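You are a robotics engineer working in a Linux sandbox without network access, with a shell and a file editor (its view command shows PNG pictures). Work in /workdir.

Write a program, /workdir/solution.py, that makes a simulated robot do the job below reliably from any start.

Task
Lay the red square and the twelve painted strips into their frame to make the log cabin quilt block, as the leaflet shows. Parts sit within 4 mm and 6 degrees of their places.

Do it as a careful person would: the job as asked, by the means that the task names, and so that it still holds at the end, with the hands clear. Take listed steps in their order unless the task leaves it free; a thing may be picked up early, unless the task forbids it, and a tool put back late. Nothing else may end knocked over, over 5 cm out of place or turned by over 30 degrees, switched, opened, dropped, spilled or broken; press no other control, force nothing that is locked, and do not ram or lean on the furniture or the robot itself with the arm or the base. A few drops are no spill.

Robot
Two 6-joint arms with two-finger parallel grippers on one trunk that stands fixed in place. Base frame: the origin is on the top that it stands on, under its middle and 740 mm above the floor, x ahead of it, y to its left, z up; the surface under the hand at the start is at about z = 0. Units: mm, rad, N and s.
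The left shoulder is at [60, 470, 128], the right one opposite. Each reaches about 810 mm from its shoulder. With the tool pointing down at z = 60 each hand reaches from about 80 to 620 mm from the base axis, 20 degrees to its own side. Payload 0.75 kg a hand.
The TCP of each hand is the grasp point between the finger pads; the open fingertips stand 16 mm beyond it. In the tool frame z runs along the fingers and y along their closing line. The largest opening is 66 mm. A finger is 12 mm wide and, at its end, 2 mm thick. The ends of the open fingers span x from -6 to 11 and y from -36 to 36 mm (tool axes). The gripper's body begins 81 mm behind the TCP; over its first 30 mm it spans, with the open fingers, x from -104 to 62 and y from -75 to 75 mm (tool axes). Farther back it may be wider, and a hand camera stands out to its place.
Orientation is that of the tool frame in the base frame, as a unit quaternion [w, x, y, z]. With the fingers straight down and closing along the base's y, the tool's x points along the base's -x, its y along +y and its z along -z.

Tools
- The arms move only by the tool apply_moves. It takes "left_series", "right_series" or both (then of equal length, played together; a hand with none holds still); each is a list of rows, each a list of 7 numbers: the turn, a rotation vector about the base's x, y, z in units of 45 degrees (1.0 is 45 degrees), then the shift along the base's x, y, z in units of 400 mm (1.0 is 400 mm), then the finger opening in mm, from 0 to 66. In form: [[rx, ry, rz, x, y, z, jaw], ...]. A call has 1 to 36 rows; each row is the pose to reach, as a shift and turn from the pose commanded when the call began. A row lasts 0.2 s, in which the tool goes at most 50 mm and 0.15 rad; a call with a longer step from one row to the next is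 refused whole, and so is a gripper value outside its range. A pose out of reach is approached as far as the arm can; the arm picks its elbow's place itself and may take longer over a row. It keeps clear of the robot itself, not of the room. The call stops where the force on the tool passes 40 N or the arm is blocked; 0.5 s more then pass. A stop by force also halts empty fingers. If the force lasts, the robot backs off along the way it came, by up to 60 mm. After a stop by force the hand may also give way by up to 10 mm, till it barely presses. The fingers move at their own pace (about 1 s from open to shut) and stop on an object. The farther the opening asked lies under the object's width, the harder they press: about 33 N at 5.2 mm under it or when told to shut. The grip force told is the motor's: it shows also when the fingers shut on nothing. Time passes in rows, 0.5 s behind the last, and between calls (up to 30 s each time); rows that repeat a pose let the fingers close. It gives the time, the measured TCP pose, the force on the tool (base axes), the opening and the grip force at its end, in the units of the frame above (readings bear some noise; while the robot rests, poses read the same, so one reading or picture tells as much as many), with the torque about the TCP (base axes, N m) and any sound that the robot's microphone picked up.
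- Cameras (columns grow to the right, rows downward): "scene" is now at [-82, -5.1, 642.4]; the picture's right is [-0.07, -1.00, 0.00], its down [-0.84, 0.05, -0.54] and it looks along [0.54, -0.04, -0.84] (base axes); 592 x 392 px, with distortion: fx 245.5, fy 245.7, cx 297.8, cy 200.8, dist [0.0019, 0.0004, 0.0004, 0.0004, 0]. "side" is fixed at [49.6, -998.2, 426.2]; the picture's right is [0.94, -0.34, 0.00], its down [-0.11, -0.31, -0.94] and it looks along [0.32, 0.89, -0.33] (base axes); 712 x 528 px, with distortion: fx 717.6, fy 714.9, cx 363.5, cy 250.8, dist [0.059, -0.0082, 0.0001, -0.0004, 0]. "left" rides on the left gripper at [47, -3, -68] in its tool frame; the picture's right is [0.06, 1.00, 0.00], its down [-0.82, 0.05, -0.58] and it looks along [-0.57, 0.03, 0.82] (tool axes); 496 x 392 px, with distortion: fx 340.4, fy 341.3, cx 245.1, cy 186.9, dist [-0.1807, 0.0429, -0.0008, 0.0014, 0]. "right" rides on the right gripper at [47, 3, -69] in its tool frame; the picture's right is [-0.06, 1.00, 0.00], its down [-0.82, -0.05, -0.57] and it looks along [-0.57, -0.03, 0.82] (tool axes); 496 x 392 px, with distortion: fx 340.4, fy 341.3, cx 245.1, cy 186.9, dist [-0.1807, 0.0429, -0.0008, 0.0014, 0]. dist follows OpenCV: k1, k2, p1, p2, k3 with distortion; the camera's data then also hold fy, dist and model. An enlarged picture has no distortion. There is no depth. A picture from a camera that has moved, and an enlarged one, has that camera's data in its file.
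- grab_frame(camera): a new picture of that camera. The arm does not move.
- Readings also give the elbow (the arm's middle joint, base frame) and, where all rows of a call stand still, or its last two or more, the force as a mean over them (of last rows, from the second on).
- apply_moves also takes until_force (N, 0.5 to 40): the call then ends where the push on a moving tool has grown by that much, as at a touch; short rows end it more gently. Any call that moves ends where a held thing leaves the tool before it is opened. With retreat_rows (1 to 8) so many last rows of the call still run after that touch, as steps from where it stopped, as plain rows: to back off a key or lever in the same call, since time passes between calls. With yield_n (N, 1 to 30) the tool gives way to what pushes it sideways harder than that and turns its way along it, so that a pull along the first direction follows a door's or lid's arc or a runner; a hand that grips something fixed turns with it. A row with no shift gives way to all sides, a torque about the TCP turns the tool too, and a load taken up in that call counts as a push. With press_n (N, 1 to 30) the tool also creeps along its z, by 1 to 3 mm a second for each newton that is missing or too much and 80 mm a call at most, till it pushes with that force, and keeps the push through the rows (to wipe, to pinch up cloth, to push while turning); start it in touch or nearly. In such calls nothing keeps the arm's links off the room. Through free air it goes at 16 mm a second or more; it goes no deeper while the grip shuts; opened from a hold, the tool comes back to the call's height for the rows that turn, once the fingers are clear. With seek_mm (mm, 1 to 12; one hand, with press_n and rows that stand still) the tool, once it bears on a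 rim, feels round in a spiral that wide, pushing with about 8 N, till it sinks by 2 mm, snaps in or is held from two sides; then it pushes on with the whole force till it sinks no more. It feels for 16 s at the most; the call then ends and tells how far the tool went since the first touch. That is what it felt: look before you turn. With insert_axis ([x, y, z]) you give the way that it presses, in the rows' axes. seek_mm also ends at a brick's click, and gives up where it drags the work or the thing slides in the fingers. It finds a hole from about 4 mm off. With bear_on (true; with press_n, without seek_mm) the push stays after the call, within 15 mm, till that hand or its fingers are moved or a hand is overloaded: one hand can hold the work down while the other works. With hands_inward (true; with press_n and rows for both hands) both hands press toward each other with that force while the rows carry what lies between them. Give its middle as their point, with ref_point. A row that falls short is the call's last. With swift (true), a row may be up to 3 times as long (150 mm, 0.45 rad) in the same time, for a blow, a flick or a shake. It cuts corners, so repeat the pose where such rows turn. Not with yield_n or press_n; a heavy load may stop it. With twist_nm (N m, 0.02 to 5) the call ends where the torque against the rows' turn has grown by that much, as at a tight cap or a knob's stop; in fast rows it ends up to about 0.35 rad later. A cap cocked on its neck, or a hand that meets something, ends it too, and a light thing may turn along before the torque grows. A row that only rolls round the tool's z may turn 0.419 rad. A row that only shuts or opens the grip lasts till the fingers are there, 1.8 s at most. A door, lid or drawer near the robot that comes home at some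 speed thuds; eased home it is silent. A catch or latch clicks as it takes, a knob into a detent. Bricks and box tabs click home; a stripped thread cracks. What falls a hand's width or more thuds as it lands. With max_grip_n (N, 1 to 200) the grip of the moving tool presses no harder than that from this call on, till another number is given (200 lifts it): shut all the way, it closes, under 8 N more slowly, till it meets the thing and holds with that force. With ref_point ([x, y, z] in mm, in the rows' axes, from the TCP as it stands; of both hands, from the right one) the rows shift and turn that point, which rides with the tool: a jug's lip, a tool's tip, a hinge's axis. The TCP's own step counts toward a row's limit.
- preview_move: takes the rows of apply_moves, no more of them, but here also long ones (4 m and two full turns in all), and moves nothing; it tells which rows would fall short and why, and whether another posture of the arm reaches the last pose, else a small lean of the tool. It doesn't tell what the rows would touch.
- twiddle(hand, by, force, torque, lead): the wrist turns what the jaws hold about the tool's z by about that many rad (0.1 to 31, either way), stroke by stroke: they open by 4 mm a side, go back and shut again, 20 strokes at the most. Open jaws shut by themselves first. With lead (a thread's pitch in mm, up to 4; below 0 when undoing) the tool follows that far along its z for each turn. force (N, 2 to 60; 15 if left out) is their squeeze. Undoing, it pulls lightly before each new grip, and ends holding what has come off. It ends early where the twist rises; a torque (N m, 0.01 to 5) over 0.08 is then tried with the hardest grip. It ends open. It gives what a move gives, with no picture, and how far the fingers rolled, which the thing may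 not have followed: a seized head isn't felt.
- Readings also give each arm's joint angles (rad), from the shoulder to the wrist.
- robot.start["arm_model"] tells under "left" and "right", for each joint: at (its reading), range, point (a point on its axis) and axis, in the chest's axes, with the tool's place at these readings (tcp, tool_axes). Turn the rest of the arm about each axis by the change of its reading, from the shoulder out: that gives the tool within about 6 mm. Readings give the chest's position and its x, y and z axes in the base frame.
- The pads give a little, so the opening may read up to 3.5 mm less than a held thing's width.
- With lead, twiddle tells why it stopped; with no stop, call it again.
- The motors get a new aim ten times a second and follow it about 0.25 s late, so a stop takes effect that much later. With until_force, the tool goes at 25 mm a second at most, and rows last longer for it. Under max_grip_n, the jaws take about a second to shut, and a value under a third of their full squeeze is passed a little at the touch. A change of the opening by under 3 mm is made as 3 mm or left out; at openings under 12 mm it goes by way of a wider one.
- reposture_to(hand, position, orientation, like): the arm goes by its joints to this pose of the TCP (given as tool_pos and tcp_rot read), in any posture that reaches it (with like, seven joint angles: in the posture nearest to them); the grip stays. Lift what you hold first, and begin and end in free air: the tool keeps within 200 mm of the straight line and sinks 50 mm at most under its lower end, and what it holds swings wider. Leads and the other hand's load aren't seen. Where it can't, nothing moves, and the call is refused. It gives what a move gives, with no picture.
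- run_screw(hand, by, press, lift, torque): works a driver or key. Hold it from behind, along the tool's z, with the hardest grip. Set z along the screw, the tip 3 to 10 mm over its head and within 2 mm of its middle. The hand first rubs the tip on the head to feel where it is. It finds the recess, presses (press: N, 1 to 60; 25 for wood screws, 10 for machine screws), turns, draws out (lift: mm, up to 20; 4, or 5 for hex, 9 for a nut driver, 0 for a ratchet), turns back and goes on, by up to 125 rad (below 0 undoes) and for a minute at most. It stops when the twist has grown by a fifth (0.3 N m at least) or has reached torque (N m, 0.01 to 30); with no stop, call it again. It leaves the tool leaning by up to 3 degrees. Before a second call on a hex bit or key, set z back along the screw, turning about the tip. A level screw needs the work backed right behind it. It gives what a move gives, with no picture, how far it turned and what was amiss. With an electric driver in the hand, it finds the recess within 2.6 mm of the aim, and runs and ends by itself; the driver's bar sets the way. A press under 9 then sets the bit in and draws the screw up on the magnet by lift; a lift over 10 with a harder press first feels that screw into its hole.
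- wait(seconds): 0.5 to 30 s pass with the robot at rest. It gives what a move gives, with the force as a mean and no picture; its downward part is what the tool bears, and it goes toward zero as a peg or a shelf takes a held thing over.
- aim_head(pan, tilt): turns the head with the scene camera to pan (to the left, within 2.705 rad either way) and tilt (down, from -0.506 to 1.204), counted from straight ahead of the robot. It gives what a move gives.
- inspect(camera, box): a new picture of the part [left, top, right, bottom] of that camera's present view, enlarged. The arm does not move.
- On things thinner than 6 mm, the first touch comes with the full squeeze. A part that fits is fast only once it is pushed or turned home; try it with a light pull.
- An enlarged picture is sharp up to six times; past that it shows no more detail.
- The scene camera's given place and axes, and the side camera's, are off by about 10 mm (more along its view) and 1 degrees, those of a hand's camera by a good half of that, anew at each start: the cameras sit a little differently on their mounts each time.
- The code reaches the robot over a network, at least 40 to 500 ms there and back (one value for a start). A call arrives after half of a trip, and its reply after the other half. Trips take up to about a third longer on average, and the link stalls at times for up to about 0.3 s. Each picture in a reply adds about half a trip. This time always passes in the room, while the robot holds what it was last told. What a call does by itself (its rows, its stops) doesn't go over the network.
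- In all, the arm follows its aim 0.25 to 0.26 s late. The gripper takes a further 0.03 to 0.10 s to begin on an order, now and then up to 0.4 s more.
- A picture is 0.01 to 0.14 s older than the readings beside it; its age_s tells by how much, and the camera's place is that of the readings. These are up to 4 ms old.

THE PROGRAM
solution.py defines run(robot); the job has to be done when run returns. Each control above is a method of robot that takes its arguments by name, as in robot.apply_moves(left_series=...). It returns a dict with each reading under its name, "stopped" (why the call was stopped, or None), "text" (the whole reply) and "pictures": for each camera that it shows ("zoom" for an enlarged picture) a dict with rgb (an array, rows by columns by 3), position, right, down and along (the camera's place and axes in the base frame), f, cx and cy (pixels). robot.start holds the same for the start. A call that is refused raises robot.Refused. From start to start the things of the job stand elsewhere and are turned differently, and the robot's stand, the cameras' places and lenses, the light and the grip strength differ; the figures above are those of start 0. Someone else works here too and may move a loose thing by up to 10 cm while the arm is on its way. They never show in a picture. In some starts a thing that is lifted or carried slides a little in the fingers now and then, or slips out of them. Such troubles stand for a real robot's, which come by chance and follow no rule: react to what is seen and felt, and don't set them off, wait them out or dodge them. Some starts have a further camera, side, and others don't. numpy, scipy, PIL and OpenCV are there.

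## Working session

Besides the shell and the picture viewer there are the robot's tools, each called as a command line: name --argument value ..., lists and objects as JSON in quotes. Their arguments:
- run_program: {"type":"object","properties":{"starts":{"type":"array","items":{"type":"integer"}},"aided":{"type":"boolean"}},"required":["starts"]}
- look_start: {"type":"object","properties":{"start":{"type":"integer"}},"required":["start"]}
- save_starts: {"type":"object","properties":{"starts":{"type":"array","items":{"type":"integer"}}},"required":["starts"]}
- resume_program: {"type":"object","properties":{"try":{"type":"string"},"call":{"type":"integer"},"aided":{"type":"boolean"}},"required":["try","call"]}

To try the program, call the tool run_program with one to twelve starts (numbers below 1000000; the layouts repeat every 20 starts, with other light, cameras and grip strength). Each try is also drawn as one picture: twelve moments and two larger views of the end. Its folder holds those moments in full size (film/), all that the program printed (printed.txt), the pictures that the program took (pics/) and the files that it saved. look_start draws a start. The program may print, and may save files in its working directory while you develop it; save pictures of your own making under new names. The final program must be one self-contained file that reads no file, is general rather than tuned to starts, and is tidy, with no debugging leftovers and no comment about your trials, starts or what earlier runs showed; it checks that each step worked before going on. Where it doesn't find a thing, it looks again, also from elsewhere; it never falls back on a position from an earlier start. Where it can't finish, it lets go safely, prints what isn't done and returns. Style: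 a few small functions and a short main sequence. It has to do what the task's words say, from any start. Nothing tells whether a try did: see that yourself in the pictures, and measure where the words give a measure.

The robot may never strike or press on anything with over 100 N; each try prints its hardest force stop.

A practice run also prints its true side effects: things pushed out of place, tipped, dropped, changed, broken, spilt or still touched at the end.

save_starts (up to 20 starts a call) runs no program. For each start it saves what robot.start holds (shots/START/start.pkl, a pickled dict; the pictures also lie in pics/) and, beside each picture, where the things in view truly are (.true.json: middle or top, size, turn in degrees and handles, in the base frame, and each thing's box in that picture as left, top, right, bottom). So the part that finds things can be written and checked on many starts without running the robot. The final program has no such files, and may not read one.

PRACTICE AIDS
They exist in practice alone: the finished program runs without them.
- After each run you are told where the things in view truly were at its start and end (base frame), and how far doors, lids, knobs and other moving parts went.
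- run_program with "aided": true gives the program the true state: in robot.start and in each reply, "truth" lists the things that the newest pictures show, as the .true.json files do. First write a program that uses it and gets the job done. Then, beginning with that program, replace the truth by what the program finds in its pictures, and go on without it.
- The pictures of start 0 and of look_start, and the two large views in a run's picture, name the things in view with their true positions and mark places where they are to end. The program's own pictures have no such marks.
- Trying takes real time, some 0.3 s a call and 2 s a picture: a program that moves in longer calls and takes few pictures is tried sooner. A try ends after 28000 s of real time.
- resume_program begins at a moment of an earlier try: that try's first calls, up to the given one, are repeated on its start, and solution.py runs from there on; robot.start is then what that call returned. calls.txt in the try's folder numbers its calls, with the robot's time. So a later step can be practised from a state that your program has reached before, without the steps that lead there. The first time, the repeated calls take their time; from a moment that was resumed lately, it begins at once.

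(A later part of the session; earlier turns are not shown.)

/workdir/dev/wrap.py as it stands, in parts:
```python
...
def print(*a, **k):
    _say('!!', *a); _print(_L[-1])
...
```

```bash
cd /workdir && sed -n 800,1200p src/main.py
```

```text
            view, frame.T, frame.slack = best_view(views, T), at_height(T, FLOOR), slack(30, 5)
            given = view.T
            fit(view, [frame], (10, 6, 4, 2.5, 2.5), camera=first * np.diag(slack(8, .6, 8, .6) ** 2))
        if T is None or frame.match < .45:
            self.overview = None
            raise Setback('the frame is not in sight; the head will look from another side')
        if first:
            self.fix, view.T = inv(given) @ view.T, given
            for view in views:
                view.T = view.T @ self.fix
        frame.slack = slack(.5, .2)

    def find(self, piece, views):
        """Looks for a piece all over these pictures. Returns how sure that is; one that is not seen gets no pose."""
        best, found, others = 0, None, self.things(piece)
        for piece.T in search(views, piece, others):
            score = pin_down(best_view(views, piece.T), piece, others, 10)
            if score > best:
                best, found = score, piece.T
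            if best > 1.08:
                break
        piece.T, piece.slack = found, slack(3, 3)
        return best

    def find_pieces(self, views):
        """Finds the pieces that are not laid; those of one colour are tried in both orders."""
        loose = [piece for piece in self.pieces if not piece.laid]
        for piece in loose:
            piece.T = None
        for colour in {piece.colour for piece in loose}:
            results = []
            for order in permutations(piece for piece in loose if piece.colour == colour):
                for piece in order:
                    piece.T = None
                results.append((sum(self.find(piece, views) for piece in order), [(piece, piece.T) for piece in order]))
            for piece, piece.T in max(results, key=lambda result: result[0])[1]:
                piece.laid = self.sits(piece)

    def survey(self):
        views = [self.zoom((350, y), 250) for y in (280, -50, -380)]
        self.find_frame(views)
        self.check_block()
        self.find_pieces(views)

    def check_block(self):
        """Measures the frame and the pieces in it; those that are far from their places no longer count as laid."""
        view, block = self.zoom(self.frame.T[:2, 3], 135), [piece for piece in self.pieces if piece.laid]
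        self.frame.slack = slack(3, 1)
        for piece in block:
            piece.T, piece.slack = self.frame.T @ piece.place, slack(3, 2)
        fit(view, [self.frame] + block, (20, 12, 6, 4, 2.5, 2.5))
        self.frame.slack = slack(.5, .2)
        if self.frame.match < .6:
            raise Setback('the frame has moved')
        for piece in reversed(block):
            if piece.match < .7 and not pin_down(view, piece, self.things(piece), 20):
                self.find(piece, [view])
            piece.laid, piece.slack = self.sits(piece), slack(.7, .5)

    def misfit(self, piece):
        """The shift and the turn that part a piece from its place."""
        steps = [between(np.eye(4), inv(self.frame.T @ piece.place) @ piece.T @ turn) for turn in piece.turns()]
        return min(steps, key=lambda step: np.linalg.norm(step[3:]))

    def in_place(self, piece, mm, degrees):
        if piece.T is None:
            return False
        shift, turn = np.linalg.norm(self.misfit(piece).reshape(2, 3), axis=1)
        return shift < mm and turn < degrees * DEG

    def sits(self, piece):
        """Whether a piece is near enough to its place for a nudge, and does not lean on the block."""
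        return self.in_place(piece, 12, 30) and self.misfit(piece)[3] > -10 * DEG

    def bulge(self):
        """How far the block stands out beyond its outline at the worst, and that spot, with y outward."""
        block, worst = [piece for piece in self.pieces if piece.laid], (0, None)
        for k, piece in product(range(4), block):
            side = spin(k * np.pi / 2)
            edge = max(p.corners(inv(side) @ p.place)[:, 1].max() for p in block)
            x, y, z = piece.corners(inv(self.frame.T @ side) @ piece.T).T
            out = np.maximum(y - edge + (y > edge - 3) * (z < THICK - 1) * z / 2, 0)
            if out.max() > worst[0]:
                along = .3 * x.mean() + .7 * np.average(x, weights=out)
                worst = out.max(), self.frame.T @ side @ pose((along, edge, RIM + 2.5))
        return worst


class Job:
    """The steps of the work."""

    def __init__(self, robot):
        self.scene, self.arms = Scene(robot), [Arm(robot, 'right'), Arm(robot, 'left')]
        self.frame, self.lost, self.nudges = self.scene.frame, True, 0

    def use(self, arm=None):
        for other in self.arms:
            if other is not arm:
                other.park()

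    def look(self, arm):
        """Takes a picture with the hand camera and measures the held piece, the arm and what lies round."""
        view = arm.view()
        if arm.held:
            arm.measure_hold(view)
        arm.sight(view, self.scene.things(arm.held))
        return view

    def look_at_block(self, arm):
        view = self.look(arm)
        block = [t for t in self.scene.things(arm.held) if (t is self.frame or t.laid) and view.shows(t)]
        if sum(t.seen for t in block) < .35 * sum(t.sought for t in block):
            raise Setback('the frame has moved')

    def watch(self, arm, target, turn=0):
        """Looks at a point of the table from well above."""
        way = target[:2] - arm.points[0, :2]
        spot = arm.points[0, :2] + unit(way) * np.clip(np.linalg.norm(way) - 60, 200, 490)
        self.use(arm)
        arm.rise()
        arm.jaw = 66
        arm.move(pose((*spot, 160), (0, 0, np.arctan2(way[1], way[0]) + turn)) @ pose(turn=(0, np.pi, 0)))
        if arm.mount is None:
            arm.meet_camera(self.frame)
        return self.look(arm)

    def calibrate(self, arm):
        middle, aside = self.frame.T[:2, 3], np.array([400, 280 * arm.side - 50])
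        for target, turn in ((middle, 0), (aside, 1.5), (middle, -1)):
            self.watch(arm, target, turn * arm.side)

    def seek(self, piece):
        """Looks for a missing piece again with the scene camera, then with the hand cameras."""
        self.use()
        self.scene.survey()
        for arm, (x, y) in product(self.arms, ((450, 400), (450, 220), (400, 0), (150, 150))):
            if piece.T is None:
                self.scene.find(piece, [self.watch(arm, np.array([x, y * arm.side]))])
        if piece.T is None:
            raise Setback(f'the {piece.name} is not in sight')

    def hindrance(self, piece, tool):
        """How badly the open fingers at this pose would meet anything, and how often a like grip has failed."""
        half = piece.stance()[1][1] / 2
        X = apply(tool, np.array(list(product((-7, 0, 7), (-half - 12, -half - 6, half + 6, half + 12), (0, -8)))))
        inside = any(thing.contains(X) for thing in self.scene.things(piece))
        failed = sum(np.exp(-(apart(T, tool) / 25) ** 2) for T in piece.tried[:-1])
        return 6 * inside + 2 * max(0, piece.corners()[:, 2].min() + 1 - X[:, 2].min()) + 2 * failed

    def plan(self, arm, piece, source, targets):
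        """The cheapest way for this arm to carry the piece from source to a target: cost and the grip to take."""
        best, choice = np.inf, None
        for (cost, grip, held), turn in product(grips(piece), piece.turns()):
            if cost < best:
                cost += arm.strain(source @ turn @ grip)
            if cost < best:
                cost += min(arm.strain(T @ turn @ held) for T in targets)
            if cost < best and source is piece.T:
                cost += self.hindrance(piece, source @ turn @ grip)
            if cost < best:
                best, choice = cost, turn @ grip
        return best, choice

    def places(self, piece):
        return [self.frame.T @ piece.place @ turn for turn in piece.turns()]

    def asides(self, arm, piece):
        """Free poses on the bare table: between the arms, or for a piece on edge so far tipped that it falls flat."""
        if piece.flat():
            spots = [pose((135, y, TABLE + THICK / 2), (0, 0, np.pi / 2)) for y in (0, 70, -70, 140, -140)]
        else:
            axes, size = piece.stance()
            way = np.sign(piece.T[:3, 2] @ (piece.T - self.frame.T)[:3, 3]) * arm.side
            height = TABLE + size[1:] @ (np.sin(50 * DEG), np.cos(50 * DEG)) / 2
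            spots = [pose((80, y * arm.side, height), (arm.side * 50 * DEG, 0, 0)) @ spin((way < 0) * np.pi) @ axes.T
                     for y in (215, 255)]
        spot = min(spots, key=lambda T: any(t.contains(piece.bulk(T, 20)) for t in self.scene.things(piece)))
        return [spot @ turn for turn in piece.turns()] if piece.flat() else [spot]

    def pick(self, arm, piece, grip):
        """Takes the piece, with a look from above and one from near."""
        self.use(arm)
        piece.tried.append(piece.T @ grip)
        width = piece.stance()[1][1]
        for arm.jaw, near in ((66, False), (width + 14, True)):
            tool = piece.T @ grip
            arm.move(tool @ pose((0, 0, -DEPTH - 9)) if near else arm.overhead(piece, tool))
            view = self.look(arm)
            if not (near and piece.match > .8 or pin_down(view, piece, self.scene.things(piece), 25)):
                self.scene.find(piece, [self.watch(arm, tool[:3, 3])])
                return False
            piece.laid = self.scene.sits(piece)
            if piece.laid or apart(tool, piece.T @ grip) > (8 if near else 25):
                return False
            piece.slack = piece.slack / 4
        arm.move(piece.T @ grip, 1.5)
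        arm.set_jaw(0)
        if not -4 < arm.width - width < 2:
            raise Setback(f'the fingers missed the {piece.name}')
        arm.held, arm.hold = piece, squared(inv(arm.where()) @ piece.T)
        arm.rise()
        return True

    def release(self, arm, play):
        piece = arm.held
        piece.T, piece.slack, arm.held = arm.where() @ arm.hold, slack(4, 3), None
        arm.set_jaw(min(66, arm.width + 1.5 + 2 * play))
        arm.move(arm.where() @ pose((0, 0, -20)))
        arm.rise()

    def put_aside(self, arm, targets):
        tool = min((T @ inv(arm.hold) for T in targets), key=arm.strain)
        arm.move(arm.above(tool))
        arm.move(pose((0, 0, 12)) @ tool)
        arm.move(pose((0, 0, 1)) @ tool, 2.5)
        self.release(arm, 4)

    def lay(self, arm):
        """Lowers the held piece beside its place, slides it up to the block and lets it drop in.

        The outer strips have little room: they squeeze the block together, and are patted down afterwards.
        """
        piece = arm.held
        turn = min(piece.turns(), key=lambda turn: arm.strain(self.frame.T @ piece.place @ turn @ inv(arm.hold)))
        squeeze, along = {PINK: 1, PURPLE: 2}.get(piece.colour, 0), self.lengthwise(piece)

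        def tool(out, up):
            return self.frame.T @ piece.place @ pose((along, out, up)) @ turn @ inv(arm.hold)

        def height():
            tips = apply(tool(0, 0), np.array([(-4.5, 0, 0), (4.5, 0, 0)]))
            return max(FLOOR + THICK + 2.1 - tips[:, 2].min(), (RIM + 2.5) * (squeeze > 0))

        if arm.strain(tool(0, 0)) == np.inf:
            raise Setback(f'the {piece.name} has turned in the hand')
        gap = 6 * (piece.colour != RED)
        arm.move(arm.above(tool(gap, 0)))
        self.look_at_block(arm)
        arm.move(tool(gap, 20))
        self.look_at_block(arm)
        if piece.colour == RED:
            error = arm.move(tool(0, 2), 1)
        else:
            if height() > THICK - 2:
                raise Setback(f'the {piece.name} is held too low to be let go beside the block')
            if arm.move(tool(gap, height()), 1.6)[2] < -3:
                raise Setback(f'the {piece.name} came down on something')
            self.look(arm)
            error = arm.move(tool(-squeeze, height()), 1.1)
        if error[2] < -3:
            raise Setback(f'the {piece.name} rides on something')
        self.release(arm, 1.5)
        piece.laid, self.nudges = True, 0
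        if squeeze:
            arm.jaw = 13
            arm.move(at_height(tool(0, 0), FLOOR + THICK - 2))

    def lengthwise(self, piece):
        """A strip that ends at one wall keeps a little away from it."""
        middle = (piece.place[:3, 3] @ piece.place[:3, 0])
        return -.7 * np.sign(round(middle)) if abs(middle) + piece.size[0] / 2 > 87 else 0

    def bring(self, piece):
        """One carry: into the frame where an arm can do that with ease, else to where the other arm can."""
        plans = []
        for arm in self.arms:
            asides = self.asides(arm, piece)
            cost, grip = self.plan(arm, piece, piece.T, asides)
            if piece.flat():
                cost += 4 + min(self.plan(other, piece, asides[0], self.places(piece))[0] for other in self.arms)
                plans.append((*self.plan(arm, piece, piece.T, self.places(piece)), arm, None))
            plans.append((cost, grip, arm, asides))
        _, grip, arm, asides = min(plans, key=lambda plan: plan[0])
        if grip is None:
            raise Setback(f'the {piece.name} is out of reach')
        if not self.pick(arm, piece, grip):
            arm.rise()
        elif asides:
            self.put_aside(arm, asides)
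        else:
            self.lay(arm)
            self.use()
            self.scene.check_block()

    def nudge(self, bulge, spot):
        """Pushes what stands out back to the block's outline with one fingertip; the other passes above the block."""
        options = []
        for arm, flip, lean in product(self.arms, (0, np.pi), np.array([0, 10, -10, 20, -20, 30, -30]) * DEG):
            tool = pose((0, 0, 4.5 * abs(np.sin(lean))), (-10 * DEG, 0, 0)) @ pose((0, -33, 0), (0, 0, flip))
            tool = tool @ pose(turn=(0, np.pi + lean, 0))
            options.append((arm.strain(spot @ tool) + 10 * lean ** 2, arm, tool))
        cost, arm, tool = min(options, key=lambda option: option[0])
        self.nudges += 1
        if cost == np.inf:
            return
        self.use(arm)
        arm.jaw, start = 66, spot @ pose((0, bulge + 5, 0)) @ tool
        for above in (arm.above(start), pose((0, 0, 15)) @ start):
            arm.move(above)
            self.look_at_block(arm)
        arm.move(start, 1.6)
        arm.move(spot @ tool, 1.2)
        arm.move(spot @ pose((0, 5, 3)) @ tool)
        self.use()
        before, last = self.frame.T, [piece for piece in self.scene.pieces if piece.laid][-1]
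        self.scene.check_block()
        if np.linalg.norm(between(before, self.frame.T)[:2]) > 4:      # it sticks: the last piece needs a close look
            last.laid, self.nudges = False, self.nudges + 2

    def let_go(self):
        """Puts down what the hands hold and takes them out of the way."""
        for arm in self.arms:
            if arm.held and arm.width > 10:
                arm.rise()
                self.put_aside(arm, self.asides(arm, arm.held))
            elif arm.jaw == 0:
                arm.held = None
                arm.set_jaw(min(66, arm.width + 5))
        self.use()

    def step(self):
        """Does the next thing that is needed. Returns whether all is done."""
        if self.lost:
            self.let_go()
            self.scene.survey()
            self.lost = False
        for arm in self.arms:
            if arm.mount is None:
                self.calibrate(arm)
        bulge, spot = self.scene.bulge()
        piece = next((piece for piece in self.scene.pieces if not piece.laid), None)
        if bulge > 2.4 and self.nudges < 5:
            self.nudge(bulge, spot)
        elif piece is None:
            return True
        elif piece.T is None:
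            self.seek(piece)
        else:
            self.bring(piece)
        return False


def run(robot):
    job = Job(robot)
    for _ in range(80):
        try:
            if job.step():
                break
        except (Setback, robot.Refused, np.linalg.LinAlgError) as setback:
            print(setback)
            job.lost = True
    for _ in range(3):
        with suppress(Setback, robot.Refused):
            job.let_go()
    undone = [piece.name for piece in job.scene.pieces if not job.scene.in_place(piece, 4, 6)]
    print('Not in place: ' + ', '.join(undone) if undone else 'The block is laid.')
```

```bash
cd /workdir && sed -i 's/for _ in range(80):/for _ in range(100):/' src/main.py && cp src/main.py solution.py && python -c "import solution" && grep -n "truth\|open(\|print" solution.py; tail -15 solution.py
```

```text
1149:            print(setback)
1155:    print('Not in place: ' + ', '.join(undone) if undone else 'The block is laid.')

def run(robot):
    job = Job(robot)
    for _ in range(100):
        try:
            if job.step():
                break
        except (Setback, robot.Refused, np.linalg.LinAlgError) as setback:
            print(setback)
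            job.lost = True
    for _ in range(3):
        with suppress(Setback, robot.Refused):
            job.let_go()
    undone = [piece.name for piece in job.scene.pieces if not job.scene.in_place(piece, 4, 6)]
    print('Not in place: ' + ', '.join(undone) if undone else 'The block is laid.')
```

run_program --starts '[900,901,902,903,904,905,906,907,908,909]'

```text
start 900: the program ran to its end; ended at 780 s after 402 calls; force stops 0; side effects: none; picture: runs/022_start900/film.png
truly, at the start (base frame, mm): quilt block frame middle [390.0, -90.0, 23.0], turned 90.0 degrees; center square middle [280.0, 235.0, 21.0], turned 137.0 degrees; short cream strip middle [294.0, -331.0, 21.0], turned -93.0 degrees; long cream strip middle [253.0, 299.0, 21.0], turned 164.0 degrees; short teal strip middle [203.0, -69.0, 21.0], turned -32.0 degrees; long teal strip middle [461.0, -518.0, 21.0], turned 39.0 degrees; short yellow strip middle [495.0, 76.0, 21.0], turned -22.0 degrees; long yellow strip middle [334.0, -265.0, 21.0], turned -90.0 degrees; short blue strip middle [435.0, 135.0, 21.0], turned -178.0 degrees; long blue strip middle [400.0, -375.0, 21.0], turned -167.0 degrees; short pink strip middle [479.0, 218.0, 21.0], turned -49.0 degrees; long pink strip middle [450.0, -315.0, 21.0], turned 179.0 degrees; short purple strip middle [348.0, 332.0, 21.0], turned 99.0 degrees; long purple strip middle [405.0, -425.0, 21.0], turned 179.0 degrees; barn quilt project board middle [375.0, -90.0, 7.0], turned -90.0 degrees; red cloth weight middle [663.0, 238.0, 50.0], turned 90.0 degrees
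truly, at the end (base frame, mm): quilt block frame middle [390.0, -90.0, 23.0], turned 90.0 degrees; center square middle [390.0, -91.0, 32.0], turned 90.0 degrees; short cream strip middle [390.0, -123.0, 32.0], turned -180.0 degrees; long cream strip middle [423.0, -102.0, 32.0], turned 90.0 degrees; short teal strip middle [401.0, -58.0, 32.0], turned -180.0 degrees; long teal strip middle [357.0, -90.0, 32.0], turned 90.0 degrees; short yellow strip middle [390.0, -145.0, 32.0], turned 180.0 degrees; long yellow strip middle [445.0, -101.0, 32.0], turned -90.0 degrees; short blue strip middle [401.0, -36.0, 32.0], turned -180.0 degrees; long blue strip middle [336.0, -90.0, 32.0], turned -90.0 degrees; short pink strip middle [391.0, -167.0, 32.0], turned 180.0 degrees; long pink strip middle [467.0, -101.0, 32.0], turned -90.0 degrees; short purple strip middle [402.0, -13.0, 32.0], turned -180.0 degrees; long purple strip middle [313.0, -91.0, 32.0], turned -90.0 degrees; barn quilt project board middle [375.0, -90.0, 7.0], turned -90.0 degrees
truly, parts that move: dress form turns from 0 (shut) to 360 (open) degrees: -0 at the start, -0 to -0 on the way, -0 at the end
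the right arm stopped: stopped in row 7 (right hand): the held thing left the tool; the commanded pose is now the measured one
The block is laid.

start 901: the program ran to its end; ended at 792 s after 432 calls; force stops 0; side effects: none; picture: runs/022_start901/film.png
truly, at the start (base frame, mm): quilt block frame middle [314.0, 34.0, 23.0], turned 4.0 degrees; center square middle [204.0, 218.0, 21.0], turned 32.0 degrees; short cream strip middle [192.0, -183.0, 21.0], turned -22.0 degrees; long cream strip middle [230.0, 366.0, 21.0], turned -128.0 degrees; short teal strip middle [246.0, -303.0, 21.0], turned -179.0 degrees; long teal strip middle [483.0, -422.0, 21.0], turned -131.0 degrees; short yellow strip middle [435.0, 180.0, 21.0], turned 178.0 degrees; long yellow strip middle [380.0, -165.0, 21.0], turned 165.0 degrees; short blue strip middle [435.0, 235.0, 21.0], turned -178.0 degrees; long blue strip middle [341.0, -451.0, 11.0], turned -2.0 degrees; short pink strip middle [440.0, 290.0, 21.0], turned -179.0 degrees; long pink strip middle [450.0, -215.0, 21.0], turned 179.0 degrees; short purple strip middle [489.0, 375.0, 21.0], turned 175.0 degrees; long purple strip middle [492.0, -328.0, 21.0], turned -175.0 degrees; barn quilt project board middle [375.0, 10.0, 7.0], turned -90.0 degrees; log cabin leaflet middle [705.0, 11.0, 133.0], turned -92.0 degrees
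truly, at the end (base frame, mm): quilt block frame middle [314.0, 33.0, 23.0], turned 4.0 degrees; center square middle [314.0, 33.0, 32.0], turned 5.0 degrees; short cream strip middle [317.0, 1.0, 32.0], turned 5.0 degrees; long cream strip middle [348.0, 25.0, 32.0], turned 95.0 degrees; short teal strip middle [323.0, 67.0, 32.0], turned 5.0 degrees; long teal strip middle [282.0, 31.0, 32.0], turned -85.0 degrees; short yellow strip middle [319.0, -21.0, 32.0], turned -176.0 degrees; long yellow strip middle [370.0, 27.0, 32.0], turned -85.0 degrees; short blue strip middle [321.0, 89.0, 32.0], turned -176.0 degrees; long blue strip middle [260.0, 30.0, 32.0], turned 95.0 degrees; short pink strip middle [321.0, -43.0, 32.0], turned 4.0 degrees; long pink strip middle [392.0, 28.0, 32.0], turned -86.0 degrees; short purple strip middle [320.0, 111.0, 32.0], turned -175.0 degrees; long purple strip middle [238.0, 27.0, 32.0], turned -85.0 degrees; loom shuttle middle [630.0, -693.0, 109.0], turned -90.0 degrees; red cloth weight middle [663.0, 338.0, 50.0], turned 90.0 degrees
The block is laid.

start 902: the program ran to its end; ended at 721 s after 379 calls; force stops 0; side effects: none; picture: runs/022_start902/film.png
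truly, at the start (base frame, mm): quilt block frame middle [390.0, -90.0, 23.0], turned 90.0 degrees; center square middle [220.0, 40.0, 21.0], turned 160.0 degrees; short cream strip middle [213.0, -166.0, 21.0], turned -38.0 degrees; long cream strip middle [196.0, 157.0, 21.0], turned -84.0 degrees; short teal strip middle [314.0, -367.0, 21.0], turned 107.0 degrees; long teal strip middle [458.0, -500.0, 21.0], turned 53.0 degrees; short yellow strip middle [364.0, 63.0, 21.0], turned -2.0 degrees; long yellow strip middle [388.0, -258.0, 21.0], turned -1.0 degrees; short blue strip middle [481.0, 233.0, 21.0], turned -1.0 degrees; long blue strip middle [533.0, -178.0, 21.0], turned -78.0 degrees; short pink strip middle [454.0, 146.0, 21.0], turned -22.0 degrees; long pink strip middle [450.0, -315.0, 21.0], turned 179.0 degrees; short purple strip middle [377.0, 289.0, 21.0], turned -178.0 degrees; long purple strip middle [471.0, -372.0, 21.0], turned -1.0 degrees; barn quilt project board middle [375.0, -90.0, 7.0], turned -90.0 degrees; red cloth weight middle [663.0, 238.0, 50.0], turned 90.0 degrees
truly, at the end (base frame, mm): quilt block frame middle [390.0, -91.0, 23.0], turned 90.0 degrees; center square middle [391.0, -91.0, 32.0], turned 180.0 degrees; short cream strip middle [390.0, -123.0, 32.0], turned 180.0 degrees; long cream strip middle [423.0, -102.0, 32.0], turned -90.0 degrees; short teal strip middle [402.0, -58.0, 32.0], turned 0.0 degrees; long teal strip middle [358.0, -91.0, 32.0], turned 90.0 degrees; short yellow strip middle [391.0, -146.0, 32.0], turned 180.0 degrees; long yellow strip middle [445.0, -102.0, 32.0], turned 90.0 degrees; short blue strip middle [402.0, -36.0, 32.0], turned 180.0 degrees; long blue strip middle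 [336.0, -91.0, 32.0], turned -90.0 degrees; short pink strip middle [391.0, -168.0, 32.0], turned 180.0 degrees; long pink strip middle [468.0, -102.0, 32.0], turned -90.0 degrees; short purple strip middle [402.0, -14.0, 32.0], turned 180.0 degrees; long purple strip middle [314.0, -90.0, 32.0], turned 90.0 degrees; barn quilt project board middle [375.0, -90.0, 7.0], turned -90.0 degrees
truly, parts that move: dress form turns from 0 (shut) to 360 (open) degrees: -0 at the start, -0 to -0 on the way, -0 at the end
The block is laid.

start 903: the program ran to its end; ended at 731 s after 399 calls; force stops 0; side effects: none; picture: runs/022_start903/film.png
truly, at the start (base frame, mm): quilt block frame middle [390.0, -90.0, 23.0], turned 90.0 degrees; center square middle [267.0, 152.0, 21.0], turned -122.0 degrees; short cream strip middle [208.0, -296.0, 21.0], turned -35.0 degrees; long cream strip middle [210.0, 33.0, 21.0], turned -68.0 degrees; short teal strip middle [217.0, -68.0, 21.0], turned -70.0 degrees; long teal strip middle [365.0, -497.0, 21.0], turned 22.0 degrees; short yellow strip middle [503.0, 81.0, 21.0], turned 7.0 degrees; long yellow strip middle [486.0, -260.0, 21.0], turned 180.0 degrees; short blue strip middle [435.0, 135.0, 21.0], turned -178.0 degrees; long blue strip middle [421.0, -318.0, 21.0], turned 164.0 degrees; short pink strip middle [356.0, 245.0, 21.0], turned -176.0 degrees; long pink strip middle [531.0, -389.0, 21.0], turned -90.0 degrees; short purple strip middle [395.0, 300.0, 21.0], turned -180.0 degrees; long purple strip middle [405.0, -425.0, 21.0], turned 179.0 degrees; barn quilt project board middle [375.0, -90.0, 7.0], turned -90.0 degrees
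truly, at the end (base frame, mm): quilt block frame middle [391.0, -91.0, 23.0], turned 90.0 degrees; center square middle [391.0, -91.0, 32.0], turned 90.0 degrees; short cream strip middle [391.0, -124.0, 32.0], turned 0.0 degrees; long cream strip middle [423.0, -102.0, 32.0], turned -90.0 degrees; short teal strip middle [402.0, -59.0, 32.0], turned 180.0 degrees; long teal strip middle [358.0, -91.0, 32.0], turned 90.0 degrees; short yellow strip middle [391.0, -146.0, 32.0], turned -180.0 degrees; long yellow strip middle [446.0, -103.0, 32.0], turned -90.0 degrees; short blue strip middle [402.0, -37.0, 32.0], turned 0.0 degrees; long blue strip middle [336.0, -91.0, 32.0], turned -90.0 degrees; short pink strip middle [391.0, -169.0, 32.0], turned 0.0 degrees; long pink strip middle [468.0, -103.0, 32.0], turned -90.0 degrees; short purple strip middle [402.0, -14.0, 32.0], turned 0.0 degrees; long purple strip middle [314.0, -91.0, 32.0], turned -90.0 degrees; barn quilt project board middle [375.0, -90.0, 7.0], turned -90.0 degrees
truly, parts that move: dress form turns from 0 (shut) to 360 (open) degrees: -0 at the start, -0 to -0 on the way, -0 at the end
The block is laid.

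start 904: the program ran to its end; ended at 815 s after 449 calls; force stops 0; side effects: none; picture: runs/022_start904/film.png
truly, at the start (base frame, mm): quilt block frame middle [390.0, -90.0, 23.0], turned 90.0 degrees; center square middle [248.0, 93.0, 21.0], turned -146.0 degrees; short cream strip middle [220.0, -83.0, 21.0], turned -25.0 degrees; long cream strip middle [225.0, 221.0, 21.0], turned -90.0 degrees; short teal strip middle [203.0, -166.0, 21.0], turned 124.0 degrees; long teal strip middle [490.0, -503.0, 21.0], turned 55.0 degrees; short yellow strip middle [476.0, 64.0, 21.0], turned 16.0 degrees; long yellow strip middle [498.0, -239.0, 21.0], turned 162.0 degrees; short blue strip middle [435.0, 135.0, 21.0], turned -178.0 degrees; long blue strip middle [526.0, -372.0, 21.0], turned -4.0 degrees; short pink strip middle [440.0, 190.0, 21.0], turned -179.0 degrees; long pink strip middle [450.0, -315.0, 21.0], turned 179.0 degrees; short purple strip middle [381.0, 273.0, 21.0], turned -152.0 degrees; long purple strip middle [340.0, -485.0, 21.0], turned 151.0 degrees; barn quilt project board middle [375.0, -90.0, 7.0], turned -90.0 degrees; red cloth weight middle [663.0, 238.0, 50.0], turned 90.0 degrees
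truly, at the end (base frame, mm): quilt block frame middle [390.0, -90.0, 23.0], turned 90.0 degrees; center square middle [390.0, -90.0, 32.0], turned -180.0 degrees; short cream strip middle [390.0, -123.0, 32.0], turned -180.0 degrees; long cream strip middle [423.0, -101.0, 32.0], turned -90.0 degrees; short teal strip middle [401.0, -57.0, 32.0], turned 0.0 degrees; long teal strip middle [358.0, -90.0, 32.0], turned 90.0 degrees; short yellow strip middle [391.0, -145.0, 32.0], turned 180.0 degrees; long yellow strip middle [445.0, -101.0, 32.0], turned -90.0 degrees; short blue strip middle [401.0, -36.0, 32.0], turned 0.0 degrees; long blue strip middle [336.0, -90.0, 32.0], turned 90.0 degrees; short pink strip middle [391.0, -167.0, 32.0], turned 0.0 degrees; long pink strip middle [468.0, -101.0, 32.0], turned -90.0 degrees; short purple strip middle [402.0, -13.0, 32.0], turned 0.0 degrees; long purple strip middle [313.0, -89.0, 32.0], turned -90.0 degrees; barn quilt project board middle [375.0, -90.0, 7.0], turned -90.0 degrees
truly, parts that move: dress form turns from 0 (shut) to 360 (open) degrees: -0 at the start, -0 to -0 on the way, -0 at the end
the left arm stopped: stopped in row 7 (left hand): the held thing left the tool; the commanded pose is now the measured one
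The block is laid.

start 905: the program ran to its end; ended at 817 s after 426 calls; force stops 0; side effects: none; picture: runs/022_start905/film.png
truly, at the start (base frame, mm): quilt block frame middle [390.0, -90.0, 23.0], turned 90.0 degrees; center square middle [241.0, 88.0, 21.0], turned 131.0 degrees; short cream strip middle [237.0, -123.0, 21.0], turned 129.0 degrees; long cream strip middle [205.0, 166.0, 21.0], turned 43.0 degrees; short teal strip middle [186.0, -285.0, 21.0], turned 160.0 degrees; long teal strip middle [430.0, -539.0, 18.0], turned 147.0 degrees; short yellow strip middle [378.0, 59.0, 21.0], turned -174.0 degrees; long yellow strip middle [435.0, -260.0, 21.0], turned 180.0 degrees; short blue strip middle [463.0, 267.0, 21.0], turned 125.0 degrees; long blue strip middle [440.0, -370.0, 21.0], turned -178.0 degrees; short pink strip middle [549.0, -90.0, 21.0], turned 82.0 degrees; long pink strip middle [450.0, -315.0, 21.0], turned 179.0 degrees; short purple strip middle [316.0, 288.0, 21.0], turned 180.0 degrees; long purple strip middle [405.0, -425.0, 21.0], turned 179.0 degrees; barn quilt project board middle [375.0, -90.0, 7.0], turned -90.0 degrees; red cloth weight middle [663.0, 238.0, 50.0], turned 90.0 degrees
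truly, at the end (base frame, mm): quilt block frame middle [390.0, -90.0, 23.0], turned 90.0 degrees; center square middle [391.0, -90.0, 32.0], turned -180.0 degrees; short cream strip middle [391.0, -123.0, 32.0], turned 0.0 degrees; long cream strip middle [424.0, -101.0, 32.0], turned 90.0 degrees; short teal strip middle [402.0, -57.0, 32.0], turned -180.0 degrees; long teal strip middle [358.0, -91.0, 32.0], turned -90.0 degrees; short yellow strip middle [391.0, -145.0, 32.0], turned 0.0 degrees; long yellow strip middle [445.0, -101.0, 32.0], turned -90.0 degrees; short blue strip middle [401.0, -36.0, 32.0], turned 0.0 degrees; long blue strip middle [336.0, -91.0, 32.0], turned -90.0 degrees; short pink strip middle [391.0, -168.0, 32.0], turned 0.0 degrees; long pink strip middle [467.0, -102.0, 32.0], turned -90.0 degrees; short purple strip middle [402.0, -13.0, 32.0], turned 180.0 degrees; long purple strip middle [314.0, -90.0, 32.0], turned -90.0 degrees; barn quilt project board middle [375.0, -90.0, 7.0], turned -90.0 degrees; dress form middle [650.0, 620.0, 424.0], turned to -0.0 degrees (shut 0.0, open 360.0)
truly, parts that move: dress form turns from 0 (shut) to 360 (open) degrees: -0 at the start, -0 to -0 on the way, -0 at the end
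The block is laid.

start 906: the program ran to its end; ended at 751 s after 407 calls; force stops 0; side effects: none; picture: runs/022_start906/film.png
truly, at the start (base frame, mm): quilt block frame middle [390.0, -90.0, 23.0], turned 90.0 degrees; center square middle [252.0, 243.0, 21.0], turned -114.0 degrees; short cream strip middle [214.0, -288.0, 21.0], turned -122.0 degrees; long cream strip middle [197.0, 61.0, 21.0], turned -63.0 degrees; short teal strip middle [244.0, -392.0, 21.0], turned 53.0 degrees; long teal strip middle [380.0, -514.0, 21.0], turned 84.0 degrees; short yellow strip middle [507.0, 41.0, 21.0], turned -1.0 degrees; long yellow strip middle [435.0, -260.0, 21.0], turned 180.0 degrees; short blue strip middle [435.0, 135.0, 21.0], turned -178.0 degrees; long blue strip middle [433.0, -380.0, 21.0], turned -1.0 degrees; short pink strip middle [391.0, 232.0, 21.0], turned -170.0 degrees; long pink strip middle [442.0, -533.0, 20.0], turned 79.0 degrees; short purple strip middle [341.0, 354.0, 20.0], turned -90.0 degrees; long purple strip middle [323.0, -392.0, 21.0], turned 78.0 degrees; barn quilt project board middle [375.0, -90.0, 7.0], turned -90.0 degrees; red cloth weight middle [663.0, 238.0, 50.0], turned 90.0 degrees
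truly, at the end (base frame, mm): quilt block frame middle [390.0, -90.0, 23.0], turned 90.0 degrees; center square middle [390.0, -91.0, 32.0], turned -180.0 degrees; short cream strip middle [390.0, -123.0, 32.0], turned -180.0 degrees; long cream strip middle [423.0, -101.0, 32.0], turned -90.0 degrees; short teal strip middle [401.0, -58.0, 32.0], turned 0.0 degrees; long teal strip middle [358.0, -91.0, 32.0], turned -90.0 degrees; short yellow strip middle [391.0, -145.0, 32.0], turned 0.0 degrees; long yellow strip middle [445.0, -102.0, 32.0], turned -90.0 degrees; short blue strip middle [402.0, -36.0, 32.0], turned 180.0 degrees; long blue strip middle [336.0, -91.0, 32.0], turned 90.0 degrees; short pink strip middle [391.0, -168.0, 32.0], turned 0.0 degrees; long pink strip middle [468.0, -102.0, 32.0], turned -90.0 degrees; short purple strip middle [402.0, -14.0, 32.0], turned 0.0 degrees; long purple strip middle [314.0, -90.0, 32.0], turned 90.0 degrees; barn quilt project board middle [375.0, -90.0, 7.0], turned -90.0 degrees
truly, parts that move: dress form turns from 0 (shut) to 360 (open) degrees: -0 at the start, -0 to -0 on the way, -0 at the end
The block is laid.

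start 907: the program ran to its end; ended at 772 s after 422 calls; force stops 0; side effects: none; picture: runs/022_start907/film.png
truly, at the start (base frame, mm): quilt block frame middle [426.0, -121.0, 23.0], turned -94.0 degrees; center square middle [206.0, 96.0, 21.0], turned 58.0 degrees; short cream strip middle [271.0, -133.0, 21.0], turned 91.0 degrees; long cream strip middle [219.0, 189.0, 21.0], turned -75.0 degrees; short teal strip middle [311.0, -445.0, 21.0], turned 75.0 degrees; long teal strip middle [471.0, -492.0, 21.0], turned 9.0 degrees; short yellow strip middle [416.0, 37.0, 21.0], turned 1.0 degrees; long yellow strip middle [435.0, -260.0, 21.0], turned 180.0 degrees; short blue strip middle [435.0, 135.0, 21.0], turned -178.0 degrees; long blue strip middle [440.0, -370.0, 21.0], turned -178.0 degrees; short pink strip middle [401.0, 215.0, 21.0], turned 13.0 degrees; long pink strip middle [450.0, -315.0, 21.0], turned 179.0 degrees; short purple strip middle [395.0, 300.0, 21.0], turned -180.0 degrees; long purple strip middle [462.0, -439.0, 21.0], turned -8.0 degrees; barn quilt project board middle [375.0, -90.0, 7.0], turned -90.0 degrees; red cloth weight middle [663.0, 238.0, 50.0], turned 90.0 degrees
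truly, at the end (base frame, mm): quilt block frame middle [426.0, -121.0, 23.0], turned -94.0 degrees; center square middle [427.0, -121.0, 32.0], turned 86.0 degrees; short cream strip middle [424.0, -154.0, 32.0], turned -4.0 degrees; long cream strip middle [458.0, -134.0, 32.0], turned -94.0 degrees; short teal strip middle [440.0, -89.0, 32.0], turned -4.0 degrees; long teal strip middle [394.0, -119.0, 32.0], turned 86.0 degrees; short yellow strip middle [423.0, -176.0, 32.0], turned 176.0 degrees; long yellow strip middle [480.0, -136.0, 32.0], turned -94.0 degrees; short blue strip middle [442.0, -67.0, 32.0], turned -4.0 degrees; long blue strip middle [372.0, -117.0, 32.0], turned -94.0 degrees; short pink strip middle [422.0, -198.0, 32.0], turned 176.0 degrees; long pink strip middle [503.0, -138.0, 32.0], turned -94.0 degrees; short purple strip middle [444.0, -45.0, 32.0], turned -4.0 degrees; long purple strip middle [350.0, -115.0, 32.0], turned 86.0 degrees; barn quilt project board middle [375.0, -90.0, 7.0], turned -90.0 degrees
truly, parts that move: dress form turns from 0 (shut) to 360 (open) degrees: -0 at the start, -0 to -0 on the way, -0 at the end
The block is laid.

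start 908: the program ran to its end; ended at 841 s after 420 calls; force stops 0; side effects: none; picture: runs/022_start908/film.png
truly, at the start (base frame, mm): quilt block frame middle [390.0, -90.0, 23.0], turned 90.0 degrees; center square middle [298.0, 146.0, 21.0], turned -35.0 degrees; short cream strip middle [231.0, -283.0, 21.0], turned -164.0 degrees; long cream strip middle [230.0, -44.0, 21.0], turned 109.0 degrees; short teal strip middle [190.0, -340.0, 21.0], turned 169.0 degrees; long teal strip middle [445.0, -535.0, 19.0], turned 141.0 degrees; short yellow strip middle [420.0, 62.0, 21.0], turned 160.0 degrees; long yellow strip middle [340.0, -301.0, 21.0], turned -100.0 degrees; short blue strip middle [435.0, 135.0, 21.0], turned -178.0 degrees; long blue strip middle [440.0, -370.0, 21.0], turned -178.0 degrees; short pink strip middle [413.0, 223.0, 21.0], turned -24.0 degrees; long pink strip middle [450.0, -315.0, 21.0], turned 179.0 degrees; short purple strip middle [395.0, 300.0, 21.0], turned -180.0 degrees; long purple strip middle [333.0, -451.0, 21.0], turned 6.0 degrees; barn quilt project board middle [375.0, -90.0, 7.0], turned -90.0 degrees; red cloth weight middle [663.0, 238.0, 50.0], turned 90.0 degrees
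truly, at the end (base frame, mm): quilt block frame middle [390.0, -91.0, 23.0], turned 90.0 degrees; center square middle [390.0, -91.0, 32.0], turned 0.0 degrees; short cream strip middle [390.0, -124.0, 32.0], turned -180.0 degrees; long cream strip middle [423.0, -102.0, 32.0], turned 90.0 degrees; short teal strip middle [401.0, -59.0, 32.0], turned 0.0 degrees; long teal strip middle [358.0, -92.0, 32.0], turned -90.0 degrees; short yellow strip middle [391.0, -146.0, 32.0], turned 0.0 degrees; long yellow strip middle [445.0, -102.0, 32.0], turned -90.0 degrees; short blue strip middle [401.0, -37.0, 32.0], turned 0.0 degrees; long blue strip middle [336.0, -92.0, 32.0], turned -90.0 degrees; short pink strip middle [391.0, -169.0, 32.0], turned -180.0 degrees; long pink strip middle [468.0, -102.0, 32.0], turned -90.0 degrees; short purple strip middle [402.0, -14.0, 32.0], turned -180.0 degrees; long purple strip middle [314.0, -92.0, 32.0], turned 90.0 degrees; barn quilt project board middle [375.0, -90.0, 7.0], turned -90.0 degrees
truly, parts that move: dress form turns from 0 (shut) to 360 (open) degrees: -0 at the start, -0 to -0 on the way, -0 at the end
The block is laid.

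start 909: the program ran to its end; ended at 760 s after 412 calls; force stops 0; side effects: none; picture: runs/022_start909/film.png
truly, at the start (base frame, mm): quilt block frame middle [428.0, -17.0, 23.0], turned -175.0 degrees; center square middle [204.0, 106.0, 21.0], turned 119.0 degrees; short cream strip middle [233.0, -186.0, 21.0], turned -171.0 degrees; long cream strip middle [199.0, 208.0, 21.0], turned 68.0 degrees; short teal strip middle [230.0, -115.0, 21.0], turned -73.0 degrees; long teal strip middle [399.0, -473.0, 21.0], turned -118.0 degrees; short yellow strip middle [316.0, 169.0, 21.0], turned 32.0 degrees; long yellow strip middle [436.0, -193.0, 21.0], turned 176.0 degrees; short blue strip middle [435.0, 185.0, 21.0], turned -178.0 degrees; long blue strip middle [440.0, -320.0, 21.0], turned -178.0 degrees; short pink strip middle [378.0, 301.0, 21.0], turned -6.0 degrees; long pink strip middle [450.0, -265.0, 21.0], turned 179.0 degrees; short purple strip middle [395.0, 350.0, 21.0], turned -180.0 degrees; long purple strip middle [405.0, -375.0, 21.0], turned 179.0 degrees; barn quilt project board middle [375.0, -40.0, 7.0], turned -90.0 degrees; red cloth weight middle [663.0, 288.0, 50.0], turned 90.0 degrees
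truly, at the end (base frame, mm): quilt block frame middle [428.0, -17.0, 23.0], turned -175.0 degrees; center square middle [428.0, -17.0, 32.0], turned 95.0 degrees; short cream strip middle [431.0, -50.0, 32.0], turned -175.0 degrees; long cream strip middle [462.0, -25.0, 32.0], turned 95.0 degrees; short teal strip middle [436.0, 17.0, 32.0], turned 5.0 degrees; long teal strip middle [395.0, -20.0, 32.0], turned -85.0 degrees; short yellow strip middle [433.0, -72.0, 32.0], turned -175.0 degrees; long yellow strip middle [484.0, -24.0, 32.0], turned -85.0 degrees; short blue strip middle [435.0, 38.0, 32.0], turned -175.0 degrees; long blue strip middle [374.0, -22.0, 32.0], turned -85.0 degrees; short pink strip middle [435.0, -94.0, 32.0], turned -175.0 degrees; long pink strip middle [506.0, -22.0, 32.0], turned 95.0 degrees; short purple strip middle [433.0, 60.0, 32.0], turned -175.0 degrees; long purple strip middle [352.0, -23.0, 32.0], turned -86.0 degrees
The block is laid.
```

```bash
cd /workdir && ls runs/022_start900 runs/022_start900/film | head -50; cat runs/022_start900/calls.txt | head -5; for d in runs/022_*; do echo $d; cat $d/printed.txt; done
```

```text
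runs/022_start900:
calls.txt
film
film.png
pics
printed.txt
solution.py

runs/022_start900/film:
00_0s.png
01_39s.png
02_69s.png
03_112s.png
04_141s.png
05_188s.png
06_237s.png
07_300s.png
08_373s.png
09_519s.png
10_646s.png
11_780s.png
1 3.9 s apply_moves
2 4.9 s reposture_to
3 8.5 s apply_moves
4 9.5 s reposture_to
5 10.9 s aim_head
runs/022_start900
the right arm stopped: stopped in row 7 (right hand): the held thing left the tool; the commanded pose is now the measured one
The block is laid.
runs/022_start901
The block is laid.
runs/022_start902
The block is laid.
runs/022_start903
The block is laid.
runs/022_start904
the left arm stopped: stopped in row 7 (left hand): the held thing left the tool; the commanded pose is now the measured one
The block is laid.
runs/022_start905
The block is laid.
runs/022_start906
The block is laid.
runs/022_start907
The block is laid.
runs/022_start908
The block is laid.
runs/022_start909
The block is laid.
```

View /workdir/runs/022_start901/film.png

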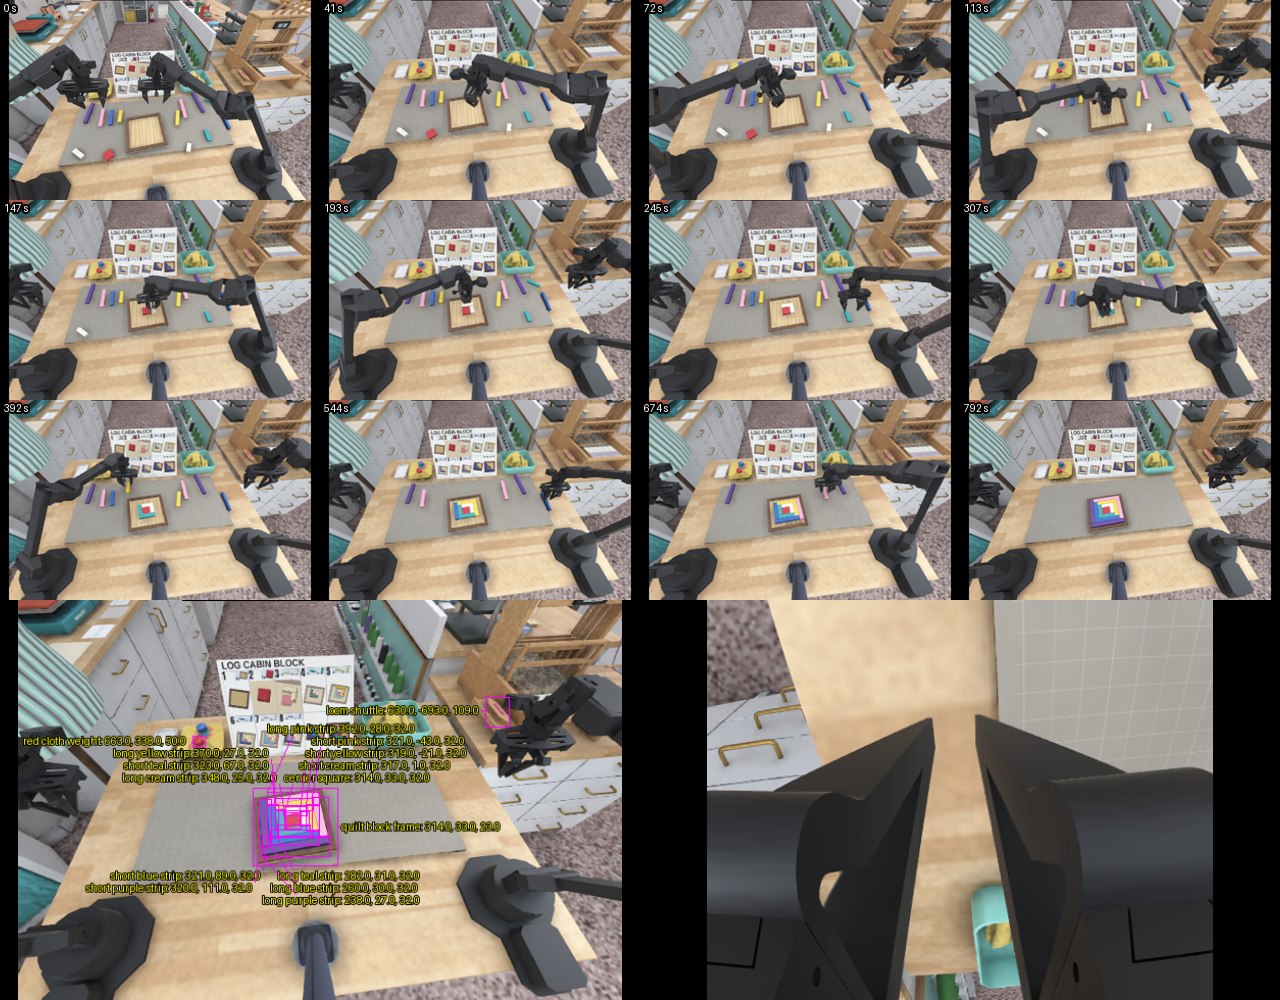

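```bash
cd /workdir && cat > dev/final.py <<'EOF'
import sys, numpy as np
P = [(0,0,0),(0,-33,0),(33,-11,90),(11,33,0),(-33,0,90),(0,-55,0),(55,-11,90),(11,55,0),(-55,0,90),(0,-77,0),(77,-11,90),(11,77,0),(-77,0,90)]
for line in open(sys.argv[1]):
    name, *rest = line.split(':'); v = np.array([[float(x) for x in p.split()] for p in rest[0].split(';')])
    f, v = v[0], v[1:]
    yaw = (f[2] + 45) % 90 - 45; a = np.radians(yaw); R = np.array([[np.cos(a), -np.sin(a)], [np.sin(a), np.cos(a)]])
    d = np.linalg.norm((v[:, :2] - f[:2]) @ R - np.array(P)[:, :2], axis=1)
    t = (v[:, 2] - yaw - np.array(P)[:, 2] + 90) % 180 - 90; t[0] = (t[0] + 45) % 90 - 45
    print(name, len(v), 'worst mm %.1f  worst deg %.0f' % (d.max(), abs(t).max()))
EOF
cat > dev/e022.txt <<'EOF'
900: 390 -90 90;390 -91 90;390 -123 -180;423 -102 90;401 -58 -180;357 -90 90;390 -145 180;445 -101 -90;401 -36 -180;336 -90 -90;391 -167 180;467 -101 -90;402 -13 -180;313 -91 -90
901: 314 33 4;314 33 5;317 1 5;348 25 95;323 67 5;282 31 -85;319 -21 -176;370 27 -85;321 89 -176;260 30 95;321 -43 4;392 28 -86;320 111 -175;238 27 -85
902: 390 -91 90;391 -91 180;390 -123 180;423 -102 -90;402 -58 0;358 -91 90;391 -146 180;445 -102 90;402 -36 180;336 -91 -90;391 -168 180;468 -102 -90;402 -14 180;314 -90 90
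903: 391 -91 90;391 -91 90;391 -124 0;423 -102 -90;402 -59 180;358 -91 90;391 -146 -180;446 -103 -90;402 -37 0;336 -91 -90;391 -169 0;468 -103 -90;402 -14 0;314 -91 -90
904: 390 -90 90;390 -90 -180;390 -123 -180;423 -101 -90;401 -57 0;358 -90 90;391 -145 180;445 -101 -90;401 -36 0;336 -90 90;391 -167 0;468 -101 -90;402 -13 0;313 -89 -90
905: 390 -90 90;391 -90 -180;391 -123 0;424 -101 90;402 -57 -180;358 -91 -90;391 -145 0;445 -101 -90;401 -36 0;336 -91 -90;391 -168 0;467 -102 -90;402 -13 180;314 -90 -90
906: 390 -90 90;390 -91 -180;390 -123 -180;423 -101 -90;401 -58 0;358 -91 -90;391 -145 0;445 -102 -90;402 -36 180;336 -91 90;391 -168 0;468 -102 -90;402 -14 0;314 -90 90
907: 426 -121 -94;427 -121 86;424 -154 -4;458 -134 -94;440 -89 -4;394 -119 86;423 -176 176;480 -136 -94;442 -67 -4;372 -117 -94;422 -198 176;503 -138 -94;444 -45 -4;350 -115 86
908: 390 -91 90;390 -91 0;390 -124 -180;423 -102 90;401 -59 0;358 -92 -90;391 -146 0;445 -102 -90;401 -37 0;336 -92 -90;391 -169 -180;468 -102 -90;402 -14 -180;314 -92 90
909: 428 -17 -175;428 -17 95;431 -50 -175;462 -25 95;436 17 5;395 -20 -85;433 -72 -175;484 -24 -85;435 38 -175;374 -22 -85;435 -94 -175;506 -22 95;433 60 -175;352 -23 -86
EOF
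python dev/final.py dev/e022.txt; ls pics | head -60; ls runs | head -30; ls runs/022_start901/pics | tail -5
```

```text
900 13 worst mm 1.0  worst deg 0
901 13 worst mm 1.8  worst deg 1
902 13 worst mm 1.4  worst deg 0
903 13 worst mm 1.0  worst deg 0
904 13 worst mm 1.0  worst deg 0
905 13 worst mm 1.4  worst deg 0
906 13 worst mm 1.4  worst deg 0
907 13 worst mm 1.7  worst deg 0
908 13 worst mm 1.4  worst deg 0
909 13 worst mm 1.1  worst deg 1
a.png
b.png
leaf.png
s.png
sheet0.png
sheet1.png
sheet2.png
sheet3.png
v12.pkl
v14.pkl
v17.pkl
v20.pkl
v239.pkl
v28.pkl
v29.pkl
v432.pkl
v55.pkl
v67.pkl
v81.pkl
002_start0
003_start0
004_start0
005_start0
005_start13
006_start0
006_start13
007_start101
007_start103
007_start105
007_start106
007_start107
007_start108
007_start109
007_start110
007_start111
007_start115
007_start117
007_start119
008_start0
009_start0
010_start0
010_start13
011_start20
011_start33
012_start0
012_start1
012_start15
013_start15
013_start201
463_right.png
465_right.json
465_right.png
478_zoom.json
478_zoom.png
```

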